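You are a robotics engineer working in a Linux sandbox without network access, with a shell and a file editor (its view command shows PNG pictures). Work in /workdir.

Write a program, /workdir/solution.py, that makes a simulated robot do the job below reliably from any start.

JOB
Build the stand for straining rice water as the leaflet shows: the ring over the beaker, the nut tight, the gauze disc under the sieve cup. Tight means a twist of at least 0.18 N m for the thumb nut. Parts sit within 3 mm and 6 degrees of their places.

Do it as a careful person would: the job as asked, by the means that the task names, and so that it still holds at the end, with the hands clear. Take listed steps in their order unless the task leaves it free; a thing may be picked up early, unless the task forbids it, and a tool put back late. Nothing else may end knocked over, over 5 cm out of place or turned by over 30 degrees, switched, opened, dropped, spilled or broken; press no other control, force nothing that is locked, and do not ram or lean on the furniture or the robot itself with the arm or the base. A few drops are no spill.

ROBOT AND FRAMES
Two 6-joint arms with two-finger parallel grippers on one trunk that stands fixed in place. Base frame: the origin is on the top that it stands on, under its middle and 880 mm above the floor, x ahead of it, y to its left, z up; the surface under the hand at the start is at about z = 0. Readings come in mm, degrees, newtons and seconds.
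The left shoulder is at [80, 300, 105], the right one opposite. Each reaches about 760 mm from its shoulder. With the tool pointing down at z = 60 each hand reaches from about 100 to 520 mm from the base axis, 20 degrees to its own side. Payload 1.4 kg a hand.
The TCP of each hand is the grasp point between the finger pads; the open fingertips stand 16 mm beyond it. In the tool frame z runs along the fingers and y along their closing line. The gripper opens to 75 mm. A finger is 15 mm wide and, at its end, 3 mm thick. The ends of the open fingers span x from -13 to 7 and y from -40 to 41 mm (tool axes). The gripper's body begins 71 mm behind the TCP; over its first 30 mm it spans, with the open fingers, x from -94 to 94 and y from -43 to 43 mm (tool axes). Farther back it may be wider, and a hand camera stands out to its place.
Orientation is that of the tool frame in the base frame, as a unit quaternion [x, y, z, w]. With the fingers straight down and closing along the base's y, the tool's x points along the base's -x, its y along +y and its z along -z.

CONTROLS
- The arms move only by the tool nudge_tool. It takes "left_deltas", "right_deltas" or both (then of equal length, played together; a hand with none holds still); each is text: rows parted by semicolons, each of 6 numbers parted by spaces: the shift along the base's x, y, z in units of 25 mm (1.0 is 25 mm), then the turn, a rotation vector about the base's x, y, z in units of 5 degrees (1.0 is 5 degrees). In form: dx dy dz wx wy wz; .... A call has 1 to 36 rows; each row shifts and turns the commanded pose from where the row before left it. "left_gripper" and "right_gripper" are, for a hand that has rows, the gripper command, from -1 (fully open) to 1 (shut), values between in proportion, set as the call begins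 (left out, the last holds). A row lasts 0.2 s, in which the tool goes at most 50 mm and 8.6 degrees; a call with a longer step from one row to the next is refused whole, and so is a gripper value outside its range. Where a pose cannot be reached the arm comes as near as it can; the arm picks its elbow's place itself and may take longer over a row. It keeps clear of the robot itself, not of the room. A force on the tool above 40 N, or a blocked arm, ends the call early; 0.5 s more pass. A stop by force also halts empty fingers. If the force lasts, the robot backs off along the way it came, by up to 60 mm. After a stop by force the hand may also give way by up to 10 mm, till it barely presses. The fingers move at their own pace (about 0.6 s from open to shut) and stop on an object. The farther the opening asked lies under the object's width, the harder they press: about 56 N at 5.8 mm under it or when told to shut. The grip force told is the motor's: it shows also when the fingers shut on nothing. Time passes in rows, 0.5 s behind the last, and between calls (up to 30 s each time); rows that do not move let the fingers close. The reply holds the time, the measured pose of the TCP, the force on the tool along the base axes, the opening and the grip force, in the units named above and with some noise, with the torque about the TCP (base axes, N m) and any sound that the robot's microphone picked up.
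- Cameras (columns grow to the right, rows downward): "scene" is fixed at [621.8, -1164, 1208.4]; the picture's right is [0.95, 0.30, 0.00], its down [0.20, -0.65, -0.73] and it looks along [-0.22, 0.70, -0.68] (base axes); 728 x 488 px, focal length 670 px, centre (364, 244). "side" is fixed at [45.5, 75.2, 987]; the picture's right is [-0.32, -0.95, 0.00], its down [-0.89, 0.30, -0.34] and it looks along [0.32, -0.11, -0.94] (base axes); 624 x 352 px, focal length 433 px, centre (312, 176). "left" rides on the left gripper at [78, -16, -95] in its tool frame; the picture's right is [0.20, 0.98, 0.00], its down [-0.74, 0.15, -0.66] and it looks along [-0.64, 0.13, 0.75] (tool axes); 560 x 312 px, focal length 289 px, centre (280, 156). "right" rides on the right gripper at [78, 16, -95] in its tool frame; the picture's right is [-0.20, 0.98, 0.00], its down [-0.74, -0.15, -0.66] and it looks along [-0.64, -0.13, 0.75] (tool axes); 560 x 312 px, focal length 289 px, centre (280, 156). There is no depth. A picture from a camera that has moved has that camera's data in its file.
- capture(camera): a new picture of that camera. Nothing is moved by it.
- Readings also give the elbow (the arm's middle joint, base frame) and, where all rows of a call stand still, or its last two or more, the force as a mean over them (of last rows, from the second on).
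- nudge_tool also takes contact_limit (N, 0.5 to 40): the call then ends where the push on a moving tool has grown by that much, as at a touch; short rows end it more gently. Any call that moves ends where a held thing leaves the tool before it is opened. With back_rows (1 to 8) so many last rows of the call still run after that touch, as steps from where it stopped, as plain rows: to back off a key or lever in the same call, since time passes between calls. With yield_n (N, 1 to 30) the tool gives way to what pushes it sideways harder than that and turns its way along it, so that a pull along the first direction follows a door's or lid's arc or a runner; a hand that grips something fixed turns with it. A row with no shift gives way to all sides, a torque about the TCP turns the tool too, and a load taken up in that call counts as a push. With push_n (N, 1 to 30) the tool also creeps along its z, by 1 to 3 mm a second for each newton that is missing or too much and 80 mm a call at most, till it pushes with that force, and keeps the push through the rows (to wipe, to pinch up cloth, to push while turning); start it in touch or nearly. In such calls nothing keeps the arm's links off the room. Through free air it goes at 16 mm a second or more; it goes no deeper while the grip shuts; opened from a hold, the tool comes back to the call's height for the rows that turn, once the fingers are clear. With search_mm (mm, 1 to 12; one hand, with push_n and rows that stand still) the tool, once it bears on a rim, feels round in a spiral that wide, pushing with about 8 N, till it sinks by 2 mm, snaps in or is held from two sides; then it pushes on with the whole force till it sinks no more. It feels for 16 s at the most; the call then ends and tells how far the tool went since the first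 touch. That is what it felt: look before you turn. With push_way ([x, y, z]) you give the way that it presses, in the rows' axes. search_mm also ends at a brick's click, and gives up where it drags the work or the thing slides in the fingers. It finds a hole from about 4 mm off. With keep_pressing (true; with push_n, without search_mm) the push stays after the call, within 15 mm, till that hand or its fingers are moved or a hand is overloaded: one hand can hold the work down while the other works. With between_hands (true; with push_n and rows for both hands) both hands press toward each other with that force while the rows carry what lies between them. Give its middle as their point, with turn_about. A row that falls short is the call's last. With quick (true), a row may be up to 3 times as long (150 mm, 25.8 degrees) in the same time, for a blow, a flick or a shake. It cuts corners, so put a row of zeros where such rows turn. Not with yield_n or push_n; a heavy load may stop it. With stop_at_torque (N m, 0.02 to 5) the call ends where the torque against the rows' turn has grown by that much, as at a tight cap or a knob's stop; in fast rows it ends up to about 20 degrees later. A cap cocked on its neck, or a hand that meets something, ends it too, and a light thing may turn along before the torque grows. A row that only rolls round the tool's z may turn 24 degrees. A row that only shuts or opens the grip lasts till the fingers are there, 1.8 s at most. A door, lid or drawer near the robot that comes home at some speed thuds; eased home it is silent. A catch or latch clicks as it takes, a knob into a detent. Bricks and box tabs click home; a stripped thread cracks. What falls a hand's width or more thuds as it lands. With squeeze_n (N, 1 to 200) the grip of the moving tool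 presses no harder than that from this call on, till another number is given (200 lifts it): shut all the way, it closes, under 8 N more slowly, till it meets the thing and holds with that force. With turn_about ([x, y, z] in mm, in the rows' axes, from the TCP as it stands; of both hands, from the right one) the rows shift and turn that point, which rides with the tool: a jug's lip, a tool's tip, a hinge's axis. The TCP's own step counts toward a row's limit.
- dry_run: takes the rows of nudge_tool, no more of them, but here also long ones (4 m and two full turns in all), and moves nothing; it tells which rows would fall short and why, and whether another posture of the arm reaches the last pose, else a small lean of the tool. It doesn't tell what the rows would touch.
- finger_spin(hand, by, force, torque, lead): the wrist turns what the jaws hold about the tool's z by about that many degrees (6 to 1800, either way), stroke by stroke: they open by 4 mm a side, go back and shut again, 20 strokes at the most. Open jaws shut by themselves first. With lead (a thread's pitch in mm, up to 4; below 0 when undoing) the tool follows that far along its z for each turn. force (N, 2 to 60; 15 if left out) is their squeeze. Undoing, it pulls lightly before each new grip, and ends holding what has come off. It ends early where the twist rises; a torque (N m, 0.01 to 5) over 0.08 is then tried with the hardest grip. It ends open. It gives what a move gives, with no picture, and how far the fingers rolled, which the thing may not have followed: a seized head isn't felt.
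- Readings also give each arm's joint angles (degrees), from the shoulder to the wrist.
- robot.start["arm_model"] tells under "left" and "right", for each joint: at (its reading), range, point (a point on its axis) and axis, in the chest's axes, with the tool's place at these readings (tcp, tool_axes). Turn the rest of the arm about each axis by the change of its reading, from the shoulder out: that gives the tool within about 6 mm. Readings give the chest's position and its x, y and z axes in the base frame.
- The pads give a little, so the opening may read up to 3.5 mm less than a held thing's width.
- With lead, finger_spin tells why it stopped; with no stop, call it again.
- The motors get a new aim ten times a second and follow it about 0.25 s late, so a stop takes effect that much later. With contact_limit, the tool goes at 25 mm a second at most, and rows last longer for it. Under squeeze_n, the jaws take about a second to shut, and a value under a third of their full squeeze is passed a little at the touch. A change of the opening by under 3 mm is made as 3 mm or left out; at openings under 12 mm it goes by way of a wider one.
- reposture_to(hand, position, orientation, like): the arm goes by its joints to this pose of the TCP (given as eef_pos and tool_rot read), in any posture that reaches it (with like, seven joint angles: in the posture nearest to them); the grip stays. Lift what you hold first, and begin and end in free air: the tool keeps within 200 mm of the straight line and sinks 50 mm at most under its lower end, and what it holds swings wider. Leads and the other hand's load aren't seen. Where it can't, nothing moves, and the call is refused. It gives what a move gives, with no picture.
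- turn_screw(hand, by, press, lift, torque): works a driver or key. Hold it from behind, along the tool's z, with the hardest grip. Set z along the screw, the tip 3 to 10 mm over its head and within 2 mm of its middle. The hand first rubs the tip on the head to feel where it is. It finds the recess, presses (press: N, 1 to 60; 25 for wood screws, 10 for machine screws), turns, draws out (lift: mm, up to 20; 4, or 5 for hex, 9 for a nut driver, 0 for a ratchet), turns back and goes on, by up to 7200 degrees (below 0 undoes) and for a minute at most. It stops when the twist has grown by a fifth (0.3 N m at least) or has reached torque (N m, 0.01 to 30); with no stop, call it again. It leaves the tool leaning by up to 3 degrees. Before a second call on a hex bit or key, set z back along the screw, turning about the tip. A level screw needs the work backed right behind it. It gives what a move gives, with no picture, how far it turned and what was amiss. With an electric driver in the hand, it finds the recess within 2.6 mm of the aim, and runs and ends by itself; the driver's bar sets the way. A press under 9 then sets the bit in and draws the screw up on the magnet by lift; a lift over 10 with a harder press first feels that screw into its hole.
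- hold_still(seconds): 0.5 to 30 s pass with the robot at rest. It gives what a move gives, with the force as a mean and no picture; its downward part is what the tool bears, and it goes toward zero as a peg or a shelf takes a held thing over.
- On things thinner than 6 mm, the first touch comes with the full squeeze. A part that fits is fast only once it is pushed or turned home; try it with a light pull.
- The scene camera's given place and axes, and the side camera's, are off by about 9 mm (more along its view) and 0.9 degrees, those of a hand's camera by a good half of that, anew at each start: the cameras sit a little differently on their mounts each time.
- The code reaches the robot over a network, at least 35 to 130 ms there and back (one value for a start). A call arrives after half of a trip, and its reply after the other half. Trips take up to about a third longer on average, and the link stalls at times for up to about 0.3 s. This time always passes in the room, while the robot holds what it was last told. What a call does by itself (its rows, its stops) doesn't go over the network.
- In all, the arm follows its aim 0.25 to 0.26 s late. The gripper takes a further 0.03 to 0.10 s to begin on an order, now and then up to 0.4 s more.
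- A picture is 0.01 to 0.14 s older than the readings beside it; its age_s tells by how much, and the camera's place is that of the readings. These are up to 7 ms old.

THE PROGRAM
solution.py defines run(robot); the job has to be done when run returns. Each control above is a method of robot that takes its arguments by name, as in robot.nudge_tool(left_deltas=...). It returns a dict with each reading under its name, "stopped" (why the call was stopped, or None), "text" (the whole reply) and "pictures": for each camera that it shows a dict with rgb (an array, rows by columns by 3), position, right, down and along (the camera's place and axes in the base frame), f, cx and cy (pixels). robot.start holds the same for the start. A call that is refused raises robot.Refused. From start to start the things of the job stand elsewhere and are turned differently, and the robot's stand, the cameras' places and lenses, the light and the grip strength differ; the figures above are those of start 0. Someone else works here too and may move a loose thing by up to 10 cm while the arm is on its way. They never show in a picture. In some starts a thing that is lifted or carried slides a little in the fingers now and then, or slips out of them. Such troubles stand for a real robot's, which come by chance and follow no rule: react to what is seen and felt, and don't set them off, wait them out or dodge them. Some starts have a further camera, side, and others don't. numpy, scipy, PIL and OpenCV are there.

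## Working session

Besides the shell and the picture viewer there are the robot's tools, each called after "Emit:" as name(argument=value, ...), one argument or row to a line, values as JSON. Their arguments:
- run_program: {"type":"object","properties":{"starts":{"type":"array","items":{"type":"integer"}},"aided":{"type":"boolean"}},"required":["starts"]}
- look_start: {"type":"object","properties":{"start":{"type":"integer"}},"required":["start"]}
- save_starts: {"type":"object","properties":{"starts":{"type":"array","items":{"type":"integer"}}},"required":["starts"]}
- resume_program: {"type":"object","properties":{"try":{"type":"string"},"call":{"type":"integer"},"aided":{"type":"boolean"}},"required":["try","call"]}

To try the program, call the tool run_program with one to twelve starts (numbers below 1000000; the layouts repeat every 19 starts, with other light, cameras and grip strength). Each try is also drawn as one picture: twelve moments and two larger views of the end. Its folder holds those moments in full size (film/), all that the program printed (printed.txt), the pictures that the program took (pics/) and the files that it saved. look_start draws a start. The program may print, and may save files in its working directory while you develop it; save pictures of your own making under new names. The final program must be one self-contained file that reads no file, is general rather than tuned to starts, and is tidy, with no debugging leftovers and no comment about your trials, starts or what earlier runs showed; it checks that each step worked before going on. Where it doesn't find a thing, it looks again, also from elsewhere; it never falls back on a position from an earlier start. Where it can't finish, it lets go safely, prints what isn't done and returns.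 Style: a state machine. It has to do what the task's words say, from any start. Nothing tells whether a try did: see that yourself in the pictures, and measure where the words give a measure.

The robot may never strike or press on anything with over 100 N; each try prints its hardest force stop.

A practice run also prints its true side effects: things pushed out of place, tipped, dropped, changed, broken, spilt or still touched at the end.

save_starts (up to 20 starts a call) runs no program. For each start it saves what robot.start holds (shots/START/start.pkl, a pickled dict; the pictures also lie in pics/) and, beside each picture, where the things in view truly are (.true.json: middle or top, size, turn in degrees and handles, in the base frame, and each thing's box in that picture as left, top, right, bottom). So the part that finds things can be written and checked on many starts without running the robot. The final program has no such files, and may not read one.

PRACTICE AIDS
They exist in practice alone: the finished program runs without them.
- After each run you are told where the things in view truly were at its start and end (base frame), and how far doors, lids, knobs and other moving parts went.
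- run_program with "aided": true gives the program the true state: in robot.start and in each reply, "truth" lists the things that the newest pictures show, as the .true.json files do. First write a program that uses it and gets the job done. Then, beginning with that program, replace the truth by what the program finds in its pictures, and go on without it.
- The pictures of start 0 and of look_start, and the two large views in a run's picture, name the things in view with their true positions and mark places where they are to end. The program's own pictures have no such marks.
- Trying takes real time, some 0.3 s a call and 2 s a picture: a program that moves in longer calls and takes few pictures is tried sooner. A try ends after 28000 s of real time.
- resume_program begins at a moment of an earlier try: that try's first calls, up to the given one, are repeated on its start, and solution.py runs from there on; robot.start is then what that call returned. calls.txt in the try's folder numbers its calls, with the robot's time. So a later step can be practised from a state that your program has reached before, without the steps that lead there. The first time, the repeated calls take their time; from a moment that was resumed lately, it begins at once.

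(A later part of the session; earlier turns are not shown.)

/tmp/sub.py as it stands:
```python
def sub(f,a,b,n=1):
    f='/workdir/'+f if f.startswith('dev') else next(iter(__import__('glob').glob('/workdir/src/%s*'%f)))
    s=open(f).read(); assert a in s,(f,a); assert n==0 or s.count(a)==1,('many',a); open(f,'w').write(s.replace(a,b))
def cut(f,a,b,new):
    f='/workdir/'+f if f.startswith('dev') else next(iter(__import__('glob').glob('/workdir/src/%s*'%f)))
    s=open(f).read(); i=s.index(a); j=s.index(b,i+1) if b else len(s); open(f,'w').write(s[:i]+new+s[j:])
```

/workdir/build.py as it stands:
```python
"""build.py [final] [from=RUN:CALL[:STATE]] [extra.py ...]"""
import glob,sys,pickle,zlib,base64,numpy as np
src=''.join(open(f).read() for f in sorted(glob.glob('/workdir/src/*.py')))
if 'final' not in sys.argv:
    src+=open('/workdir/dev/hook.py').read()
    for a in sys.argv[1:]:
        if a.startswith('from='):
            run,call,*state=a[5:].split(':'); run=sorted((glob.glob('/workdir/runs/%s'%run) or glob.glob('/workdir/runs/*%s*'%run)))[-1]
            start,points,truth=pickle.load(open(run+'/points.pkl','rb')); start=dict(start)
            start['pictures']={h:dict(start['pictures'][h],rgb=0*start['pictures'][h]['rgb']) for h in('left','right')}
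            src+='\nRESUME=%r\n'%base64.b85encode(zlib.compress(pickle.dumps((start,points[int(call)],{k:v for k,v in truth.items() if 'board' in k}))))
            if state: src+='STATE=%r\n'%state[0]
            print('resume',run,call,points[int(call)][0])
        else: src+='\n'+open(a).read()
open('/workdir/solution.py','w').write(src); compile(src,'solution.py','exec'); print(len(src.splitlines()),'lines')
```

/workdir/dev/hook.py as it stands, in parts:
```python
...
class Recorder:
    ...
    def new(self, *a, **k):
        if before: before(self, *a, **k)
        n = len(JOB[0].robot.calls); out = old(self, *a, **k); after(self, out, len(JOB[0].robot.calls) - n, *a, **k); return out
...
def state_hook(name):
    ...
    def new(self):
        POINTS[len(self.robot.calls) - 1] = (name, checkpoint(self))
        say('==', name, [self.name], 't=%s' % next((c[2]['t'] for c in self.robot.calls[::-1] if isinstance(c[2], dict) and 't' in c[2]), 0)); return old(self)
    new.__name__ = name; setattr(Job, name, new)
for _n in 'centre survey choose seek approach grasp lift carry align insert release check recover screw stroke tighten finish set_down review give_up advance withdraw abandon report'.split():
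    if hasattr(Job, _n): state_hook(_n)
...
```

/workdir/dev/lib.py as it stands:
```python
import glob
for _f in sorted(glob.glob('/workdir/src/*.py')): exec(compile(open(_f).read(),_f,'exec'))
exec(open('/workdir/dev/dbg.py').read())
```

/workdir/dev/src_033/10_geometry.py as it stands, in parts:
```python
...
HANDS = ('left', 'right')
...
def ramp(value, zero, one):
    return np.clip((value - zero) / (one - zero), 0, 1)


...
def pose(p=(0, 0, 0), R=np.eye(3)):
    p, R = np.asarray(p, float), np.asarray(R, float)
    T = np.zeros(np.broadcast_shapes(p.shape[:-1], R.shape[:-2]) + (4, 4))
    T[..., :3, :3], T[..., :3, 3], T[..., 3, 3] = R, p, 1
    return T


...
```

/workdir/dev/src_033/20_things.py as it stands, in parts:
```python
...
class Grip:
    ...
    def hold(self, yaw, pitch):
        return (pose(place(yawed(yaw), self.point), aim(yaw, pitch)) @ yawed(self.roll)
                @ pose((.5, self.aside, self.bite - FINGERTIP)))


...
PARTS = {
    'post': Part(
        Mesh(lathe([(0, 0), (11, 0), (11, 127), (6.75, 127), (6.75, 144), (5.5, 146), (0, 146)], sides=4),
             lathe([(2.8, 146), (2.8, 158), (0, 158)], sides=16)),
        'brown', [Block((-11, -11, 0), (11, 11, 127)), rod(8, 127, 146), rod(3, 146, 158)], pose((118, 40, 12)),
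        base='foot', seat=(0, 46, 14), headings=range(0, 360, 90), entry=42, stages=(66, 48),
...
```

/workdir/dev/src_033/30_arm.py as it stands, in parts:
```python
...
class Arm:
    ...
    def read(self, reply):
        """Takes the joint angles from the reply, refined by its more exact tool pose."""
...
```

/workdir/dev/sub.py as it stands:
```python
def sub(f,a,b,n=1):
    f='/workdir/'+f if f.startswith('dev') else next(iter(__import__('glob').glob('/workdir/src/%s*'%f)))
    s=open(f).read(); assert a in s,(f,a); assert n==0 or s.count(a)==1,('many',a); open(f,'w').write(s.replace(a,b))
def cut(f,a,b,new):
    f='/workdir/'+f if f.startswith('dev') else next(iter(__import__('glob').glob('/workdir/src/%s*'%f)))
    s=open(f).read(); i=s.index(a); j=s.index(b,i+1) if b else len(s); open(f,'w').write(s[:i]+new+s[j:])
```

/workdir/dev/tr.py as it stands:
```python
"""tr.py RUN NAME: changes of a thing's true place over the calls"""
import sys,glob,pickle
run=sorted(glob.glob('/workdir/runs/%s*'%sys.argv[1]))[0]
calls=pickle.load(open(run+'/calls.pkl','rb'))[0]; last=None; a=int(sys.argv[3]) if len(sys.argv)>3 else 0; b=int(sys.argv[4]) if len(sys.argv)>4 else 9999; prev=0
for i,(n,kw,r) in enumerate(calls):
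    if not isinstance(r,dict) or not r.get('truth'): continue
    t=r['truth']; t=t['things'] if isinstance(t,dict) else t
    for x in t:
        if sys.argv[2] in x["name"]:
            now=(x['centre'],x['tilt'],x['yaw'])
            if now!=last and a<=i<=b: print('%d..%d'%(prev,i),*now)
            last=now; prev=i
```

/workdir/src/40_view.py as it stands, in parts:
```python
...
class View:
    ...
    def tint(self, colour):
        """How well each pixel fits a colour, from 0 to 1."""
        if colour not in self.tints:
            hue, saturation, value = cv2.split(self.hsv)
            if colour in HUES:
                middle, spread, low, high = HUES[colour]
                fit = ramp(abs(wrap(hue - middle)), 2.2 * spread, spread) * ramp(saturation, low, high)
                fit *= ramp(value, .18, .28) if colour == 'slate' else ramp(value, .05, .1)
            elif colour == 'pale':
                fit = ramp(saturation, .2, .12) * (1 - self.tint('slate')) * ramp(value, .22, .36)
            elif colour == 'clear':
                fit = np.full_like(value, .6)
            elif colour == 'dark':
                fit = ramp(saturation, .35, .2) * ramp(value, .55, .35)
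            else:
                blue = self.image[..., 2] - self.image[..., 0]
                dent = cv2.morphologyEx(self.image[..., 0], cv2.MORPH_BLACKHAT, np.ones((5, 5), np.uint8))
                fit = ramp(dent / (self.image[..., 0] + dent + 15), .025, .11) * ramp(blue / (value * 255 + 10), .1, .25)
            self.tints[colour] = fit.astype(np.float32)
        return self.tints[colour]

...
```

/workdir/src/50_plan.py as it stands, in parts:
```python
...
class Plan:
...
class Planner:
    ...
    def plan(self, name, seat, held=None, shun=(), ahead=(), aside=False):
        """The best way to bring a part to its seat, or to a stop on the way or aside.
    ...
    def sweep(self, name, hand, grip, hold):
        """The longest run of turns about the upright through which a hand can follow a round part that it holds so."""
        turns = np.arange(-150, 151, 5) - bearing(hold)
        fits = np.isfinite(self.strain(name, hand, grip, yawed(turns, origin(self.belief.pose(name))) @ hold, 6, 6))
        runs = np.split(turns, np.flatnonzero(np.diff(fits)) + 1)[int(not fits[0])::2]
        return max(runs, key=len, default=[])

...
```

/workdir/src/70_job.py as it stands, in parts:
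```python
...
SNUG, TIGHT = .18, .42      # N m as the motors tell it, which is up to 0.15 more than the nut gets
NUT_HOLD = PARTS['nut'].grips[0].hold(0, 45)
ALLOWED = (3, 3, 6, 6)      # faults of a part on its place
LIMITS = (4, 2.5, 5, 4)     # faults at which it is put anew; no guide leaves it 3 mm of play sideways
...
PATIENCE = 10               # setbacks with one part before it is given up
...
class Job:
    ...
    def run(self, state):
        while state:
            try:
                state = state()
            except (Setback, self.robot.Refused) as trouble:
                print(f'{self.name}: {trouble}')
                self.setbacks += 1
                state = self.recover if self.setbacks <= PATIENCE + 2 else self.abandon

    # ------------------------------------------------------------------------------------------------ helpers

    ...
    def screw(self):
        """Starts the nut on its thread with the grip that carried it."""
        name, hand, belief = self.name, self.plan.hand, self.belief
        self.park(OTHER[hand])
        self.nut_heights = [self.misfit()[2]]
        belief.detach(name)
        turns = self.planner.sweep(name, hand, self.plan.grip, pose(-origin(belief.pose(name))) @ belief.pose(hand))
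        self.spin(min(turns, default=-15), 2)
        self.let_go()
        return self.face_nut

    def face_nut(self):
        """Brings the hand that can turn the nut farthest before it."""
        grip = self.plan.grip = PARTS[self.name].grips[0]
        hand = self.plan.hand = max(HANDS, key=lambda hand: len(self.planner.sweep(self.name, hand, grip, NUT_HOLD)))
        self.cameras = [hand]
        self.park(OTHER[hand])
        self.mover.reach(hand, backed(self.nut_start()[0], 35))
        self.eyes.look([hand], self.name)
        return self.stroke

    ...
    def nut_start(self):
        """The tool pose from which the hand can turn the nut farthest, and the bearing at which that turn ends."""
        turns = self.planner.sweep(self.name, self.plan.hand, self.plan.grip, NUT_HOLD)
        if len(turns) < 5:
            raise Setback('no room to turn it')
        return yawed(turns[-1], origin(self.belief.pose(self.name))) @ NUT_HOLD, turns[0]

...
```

```bash
cd /workdir; export OMP_NUM_THREADS=1 OPENBLAS_NUM_THREADS=1; python3 dev/tr.py 033_start72 'measuring beaker' | head -8;  python3 - <<'E'
exec(open('/workdir/dev/sub.py').read())
sub('70',"NUT_HOLD = PARTS['nut'].grips[0].hold(0, 45)\n","NUT_GRIP = PARTS['nut'].grips[0]\nNUT_HOLD = NUT_GRIP.hold(0, 45)\n")
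sub('70','''        turns = self.planner.sweep(name, hand, self.plan.grip, pose(''','''        turns = self.planner.sweep(name, hand, NUT_GRIP, pose(''')
sub('70','''        grip = self.plan.grip = PARTS[self.name].grips[0]
        hand = self.plan.hand = max(HANDS, key=lambda hand: len(self.planner.sweep(self.name, hand, grip, NUT_HOLD)))
        self.cameras = [hand]
''','''        hand = max(HANDS, key=lambda hand: len(self.planner.sweep(self.name, hand, NUT_GRIP, NUT_HOLD)))
        self.plan, self.cameras = Plan(hand, NUT_GRIP, NUT_HOLD), [hand]
''')
sub('70','self.plan.hand, self.plan.grip, NUT_HOLD)','self.plan.hand, NUT_GRIP, NUT_HOLD)')
E
python3 build.py; cat dev/plantest.py
```

```text
0..0 [164.0, 197.0, 27.0] 88 -101.0
72..73 [165.0, 197.0, 56.0] 89 -96.0
74..75 [165.0, 196.0, 56.0] 89 -96.0
75..76 [286.0, 174.0, 68.0] 88 -57.0
78..79 [286.0, 177.0, 47.0] 88 -54.0
79..80 [286.0, 177.0, 46.0] 88 -56.0
80..81 [286.0, 177.0, 44.0] 88 -58.0
81..82 [285.0, 177.0, 40.0] 87 -62.0
2566 lines
exec(open('dev/lib.py').read())
import json,os
N={'square post':('post',79),'filter cone':('cone',46),'sieve lid':('lid',15.5),'thumb nut':('nut',8),'gauze disc':('disc',9),'ring arm':('ring',10),'sieve cup':('cup',17),'measuring beaker':('beaker',42.5)}
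def truth(s):
    t={}
    for c in('side','left','right','scene'):
        try: t.update({x['name']:x for x in json.load(open('shots/%d/pics/000_%s.true.json'%(s,c)))['things']})
        except FileNotFoundError: pass
    return t
def make(s):
    st=pickle.load(open('shots/%d/start.pkl'%s,'rb')); t={**truth(s+19),**truth(s)}
    class R: start=st
    j=Job(R); b=np.array(t['strainer parts board']['centre'])*[1,1,0]; j.belief.reset('base',pose(-b),np.ones(6))
    for k,(n,dz) in N.items():
        if PARTS[n].home is not None: T=PARTS[n].home
        else:
            x=t[k]; c=np.array(x['centre'])-b; R_=turn(x['yaw']*Z*(n=='cup'))
            if x['tilt']>60: R_=turn({4:183,15:179,18:16}[s]*Z)@PARTS[n].rests[1]
            elif x['tilt']>5: R_=turn(-x['tilt']*Y)
            T=pose(c-R_@PARTS[n].mesh.centre,R_)
        j.belief.reset(n,T,np.ones(6))
    for h in HANDS: j.eyes.views[h]=View(st['pictures'][h])
    return j,b
def put(j,h,q): j.arms[h].reading=q.copy(); j.arms[h].command=q.copy()
def bear(T): return np.arctan2(-T[1,0]+T[1,2]*0,-T[0,0])/RAD
def show(j,p,n):
    T=j.belief.pose(n)@p.hold; g=j.goal()@p.hold
    return '%s %s%d:%d>%d'%(n[:4],p.hand[0],tilt(p.hold@pose(R=np.diag([-1,1,-1.]))).round(),bear(T).round(),bear(g).round())
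def trial(j,verbose=True):
    out=[]; tries=0
    while j.todo:
        for h,sd in zip(HANDS,(1,-1)): put(j,h,j.planner.resting(h))
        n=j.name='nut' if j.shut_in('nut') and tries<3 else j.todo[0]; part=PARTS[n]
        try:
            tries+=1
            if tries>4: raise Setback
            p=j.plan=j.planner.plan(n,j.seat(n),None,(),j.ahead(n)); g=j.goal(); o=show(j,p,n)
            if p.stop is not None:
                out.append(o+' STOP%s t%d'%(origin(g)[:2].round(),tilt(g))); j.belief.reset(n,g,np.ones(6)); continue
            out.append(o)
        except Setback: g=j.seat(n)@yawed(part.headings[0] if len(part.headings) else 0); out.append(n+' NONE')
        j.belief.reset(n,g,np.ones(6)); j.todo.remove(n); tries=0
        if os.environ.get('UPTO')==n: break
    return out
if __name__=='__main__':
  for s in map(int,sys.argv[1:]) if sys.argv[1:] else range(19):
    j,b=make(s); t0=time.time(); out=trial(j)
    print(s,b[:2],' | '.join(out),'%.0fs'%(time.time()-t0))
```

```bash
cd /workdir; export OMP_NUM_THREADS=1 OPENBLAS_NUM_THREADS=1; (python3 dev/plantest.py 0 1 2 3 4 5 6 7 8 9 > v/p1.txt 2>&1 & python3 dev/plantest.py 10 11 12 13 14 15 16 17 18 > v/p2.txt 2>&1; wait); cat v/p1.txt v/p2.txt | sed 's/  */ /g; s/\. / /g; s/\.\]/]/g'
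```

```text
0 [385 -5] post l35:0>0 | beak r35:60>60 | ring l35:0>0 | nut r15:30>30 STOP[ -70 -100] t0 | nut l30:-45>-45 | cone l45:-30>-45 | disc r30:45>45 | cup l30:-60>-120 STOP[-80 130] t0 | cup r35:60>30 | lid l45:-122>-60 29s
1 [385 -5] post l35:0>0 | beak r35:60>60 | ring l35:0>0 | nut r35:15>30 | cone l45:-30>-45 | disc r30:45>45 | cup l30:-60>-120 STOP[-80 130] t0 | cup r35:60>30 | lid l45:-60>-60 22s
2 [335 -55] post r30:0>0 | beak r35:60>60 | ring r35:0>0 | nut r25:30>45 | cone l45:-45>-45 | disc r30:45>45 | cup r5:60>45 STOP[-80 130] t0 | cup r30:105>30 | lid l45:-60>-60 25s
3 [385 -5] post l35:0>0 | beak r35:60>60 | ring l35:0>0 | nut l30:-60>-60 | cone l45:-30>-45 | disc r30:45>45 | cup l30:-60>-120 STOP[-80 130] t0 | cup r35:60>30 | lid l40:-89>-45 25s
4 [385 -5] post l35:0>0 | beak r75:3>45 STOP[-70 160] t88 | beak l45:-121>0 | ring l35:0>0 | nut r20:30>30 STOP[-100 120] t0 | nut r35:60>60 | cone l45:-30>-45 | disc r30:45>45 | cup l30:-60>-120 STOP[-80 130] t0 | cup r35:60>30 | lid l45:-60>-60 39s
5 [385 45] post l30:0>0 | beak r35:60>60 | ring l30:0>0 | nut r25:30>30 STOP[-70 -90] t0 | nut l25:-30>-30 | cone l40:-30>-30 | disc l30:-75>-45 | cup r30:45>60 STOP[-80 130] t0 | cup l35:45>-60 | lid l40:-60>-45 30s
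6 [385 -5] post l35:0>0 | beak r35:60>60 | ring l35:0>0 | nut r20:30>30 STOP[-100 120] t0 | nut r35:60>60 | cone l45:-30>-45 | disc r30:45>45 | cup l30:-60>-120 STOP[-80 130] t0 | cup r35:60>30 | lid l45:-45>-45 30s
7 [335 -55] post r30:0>0 | beak r35:60>60 | ring r35:0>0 | nut r25:15>45 | cone l45:-45>-45 | disc r30:75>45 | cup r5:60>45 STOP[-80 130] t0 | cup r30:105>30 | lid l45:-45>-45 26s
8 [385 -5] post l35:0>0 | beak r35:60>60 | ring l35:0>0 | nut r20:30>30 STOP[ -70 -100] t0 | nut l30:-45>-45 | cone l45:-30>-45 | disc r30:45>45 | cup l30:-60>-120 STOP[-80 130] t0 | cup r35:60>30 | lid l40:-104>-45 31s
9 [335 -5] post l25:0>0 | beak r35:60>60 | ring r35:90>90 | nut l30:-75>-60 | cone l40:-30>-45 | disc r30:45>45 | cup r0:45>-30 STOP[-80 130] t0 | cup r30:60>45 | lid l40:-119>-60 27s
10 [335 -5] post l25:0>0 | beak r35:60>60 | ring r35:90>90 | nut l30:-90>-60 | cone l40:-30>-45 | disc r30:45>45 | cup r35:-37>45 | lid l40:-60>-60 19s
11 [385 95] post l25:0>0 | beak r35:60>60 | ring l0:0>-105 STOP[-100 100] t0 | ring l30:-105>0 | nut l30:-60>-45 | cone l35:-30>-30 | disc l30:-75>-45 | cup l40:30>-60 | lid l35:-45>-45 21s
12 [385 45] post l30:0>0 | beak r35:60>60 | ring l30:0>0 | nut r20:30>30 STOP[-70 -80] t0 | nut l25:-45>-30 | cone l40:-30>-30 | disc l30:-45>-45 | cup r30:45>60 STOP[-80 130] t0 | cup l35:45>-60 | lid l40:-45>-45 29s
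13 [335 -55] post r30:0>0 | beak r35:60>60 | ring r35:0>0 | nut r25:60>45 | cone l45:-45>-45 | disc r30:45>45 | cup r5:60>45 STOP[-80 130] t0 | cup r30:105>30 | lid l45:-133>-60 25s
14 [335 45] post l25:0>0 | beak r40:60>60 | ring l25:0>0 | nut l25:-60>-45 | cone l35:-30>-45 | disc r30:45>45 | cup l35:30>-60 | lid l35:-45>-45 19s
15 [385 45] post l30:0>0 | beak l115:6>82 STOP[-89 171] t88 | beak l50:-93>0 | ring l30:0>0 | nut r30:75>75 STOP[-100 110] t0 | nut r40:45>45 | cone l40:-30>-30 | disc r35:45>45 | cup r30:45>60 STOP[-80 130] t0 | cup l35:45>-60 | lid l40:-45>-45 35s
16 [385 -5] post l35:0>0 | nut r20:45>45 STOP[-70 120] t0 | beak r35:75>60 | ring l35:0>0 | nut r35:45>45 | cone l45:-30>-45 | disc l35:-90>-45 | cup l30:-60>-120 STOP[-80 130] t0 | cup r35:60>30 | lid l45:-60>-60 36s
17 [385 -5] post l35:0>0 | beak r35:60>60 | ring l35:0>0 | nut r20:30>30 STOP[ -60 -100] t0 | nut l30:-45>-45 | cone l45:-30>-45 | disc r30:45>45 | cup l30:-60>-120 STOP[-80 130] t0 | cup r35:60>30 | lid l45:-60>-60 31s
18 [385 -55] post r35:0>0 | nut r115:16>45 STOP[-86 104] t90 | beak r35:60>60 | ring r40:0>0 | nut l60:45>-30 | cone l50:-30>-45 | disc r30:45>45 | cup r0:45>-30 STOP[-80 130] t0 | cup r35:45>30 | lid l50:-45>-45 36s
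```

```bash
cd /workdir; awk 'length>120{print FILENAME":"FNR": "$0}' src/*.py; python3 - <<'E'
import re,glob,ast
src=''.join(open(f).read() for f in sorted(glob.glob('/workdir/src/*.py')))
t=ast.parse(src)
names=set()
for n in ast.walk(t):
    if isinstance(n,(ast.FunctionDef,ast.ClassDef)): names.add(n.name)
    if isinstance(n,ast.Name) and isinstance(n.ctx,ast.Store): names.add(n.id)
    if isinstance(n,ast.Attribute) and isinstance(n.ctx,ast.Store): names.add(n.attr)
    if isinstance(n,ast.alias): names.add((n.asname or n.name).split('.')[0])
    if isinstance(n,ast.arg): names.add(n.arg)
print([n for n in names if len(re.findall(r'\b%s\b'%n,src))<2])
for f in ast.walk(t):
    if isinstance(f,ast.FunctionDef):
        st={n.id for n in ast.walk(f) if isinstance(n,ast.Name) and isinstance(n.ctx,ast.Store)}|{a.arg for a in f.args.args}
        ld={n.id for n in ast.walk(f) if isinstance(n,ast.Name) and isinstance(n.ctx,ast.Load)}
        u=st-ld-{'_','self'}
        if u: print(f.name,u)
E
sed -n 1,45p src/10_geometry.py
```

```text
src/40_view.py:46:                 fit = ramp(dent / (self.image[..., 0] + dent + 15), .025, .11) * ramp(blue / (value * 255 + 10), .1, .25)
src/45_eyes.py:281:         """Tries poses for a part, each with a spread and a favour, and keeps the one that explains most, if any fits."""
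src/50_plan.py:146:                 cut = [np.array([np.interp(mark, range(len(corners)), column) for column in corners.T]) for mark in marks]
['__contains__']
"""Builds the stand for straining rice water.

Lengths are in mm, angles in degrees. All planning is done in the frame of the parts board. A Kalman filter
fits outline models to the hand cameras' pictures and so tracks the parts and the errors of the arms. A state
machine takes the parts in the leaflet's order, and checks each step before it goes on.
"""
import contextlib
import copy
import functools
import itertools
from dataclasses import dataclass, replace

import cv2
import numpy as np
from scipy.spatial.transform import Rotation

RAD = np.pi / 180
HANDS = ('left', 'right')
OTHER = {'left': 'right', 'right': 'left'}
SIDE = {'left': 1, 'right': -1}
X, Y, Z = np.eye(3)


class Setback(Exception):
    """A step did not work; the state machine decides how to go on."""


class NoWay(Setback):
    """An arm has not got to its goal, for want of a free way."""


class Resistance(Setback):
    """A turn ended early because the twist against it rose."""


# ---------------------------------------------------------------------------------------------------- geometry

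def norm(v):
    return np.linalg.norm(v, axis=-1)


def unit(v):
    return v / np.maximum(norm(v), 1e-12)[..., None]
```

```bash
cd /workdir; python3 - <<'E'
exec(open('/workdir/dev/sub.py').read())
sub('40','''                blue = self.image[..., 2] - self.image[..., 0]
                dent = cv2.morphologyEx(self.image[..., 0], cv2.MORPH_BLACKHAT, np.ones((5, 5), np.uint8))
                fit = ramp(dent / (self.image[..., 0] + dent + 15), .025, .11) * ramp(blue / (value * 255 + 10), .1, .25)
''','''                red, _, blue = cv2.split(self.image)
                dent = cv2.morphologyEx(red, cv2.MORPH_BLACKHAT, np.ones((5, 5), np.uint8))
                fit = ramp(dent / (red + dent + 15), .025, .11) * ramp((blue - red) / (value * 255 + 10), .1, .25)
''')
sub('45','"""Tries poses for a part, each with a spread and a favour, and keeps the one that explains most, if any fits."""','"""Tries poses for a part, each with a spread and a favour; of those that fit it keeps what explains most."""')
sub('50','''                cut = [np.array([np.interp(mark, range(len(corners)), column) for column in corners.T]) for mark in marks]
''','''                cut = np.array([np.interp(marks, range(len(corners)), column) for column in corners.T]).T
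''')
sub('70','''        while state:
            try:
                state = state()
            except (Setback, self.robot.Refused) as trouble:
                print(f'{self.name}: {trouble}')
                self.setbacks += 1
                state = self.recover if self.setbacks <= PATIENCE + 2 else self.abandon
''','''        while state:
            try:
                state = state()
            except Exception as trouble:    # a refused call or a failed computation is a setback like any other
                print(f'{self.name}: {trouble}')
                self.setbacks += 1
                last_resort = self.report if state == self.abandon else self.abandon
                state = self.recover if self.setbacks <= PATIENCE + 2 else last_resort
''')
sub('dev/hook.py',''', 0)); return old(self)
    new.__name__ = name; setattr(Job, name, new)
for _n in 'centre ''',''', 0))
        try: return old(self)
        except Exception as e:
            if not isinstance(e, (Setback, self.robot.Refused)): print('BUG', traceback.format_exc()[-700:])
            raise
    new.__name__ = name; setattr(Job, name, new)
for _n in 'face_nut centre ''')
E
python3 build.py
```

```text
2571 lines
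```

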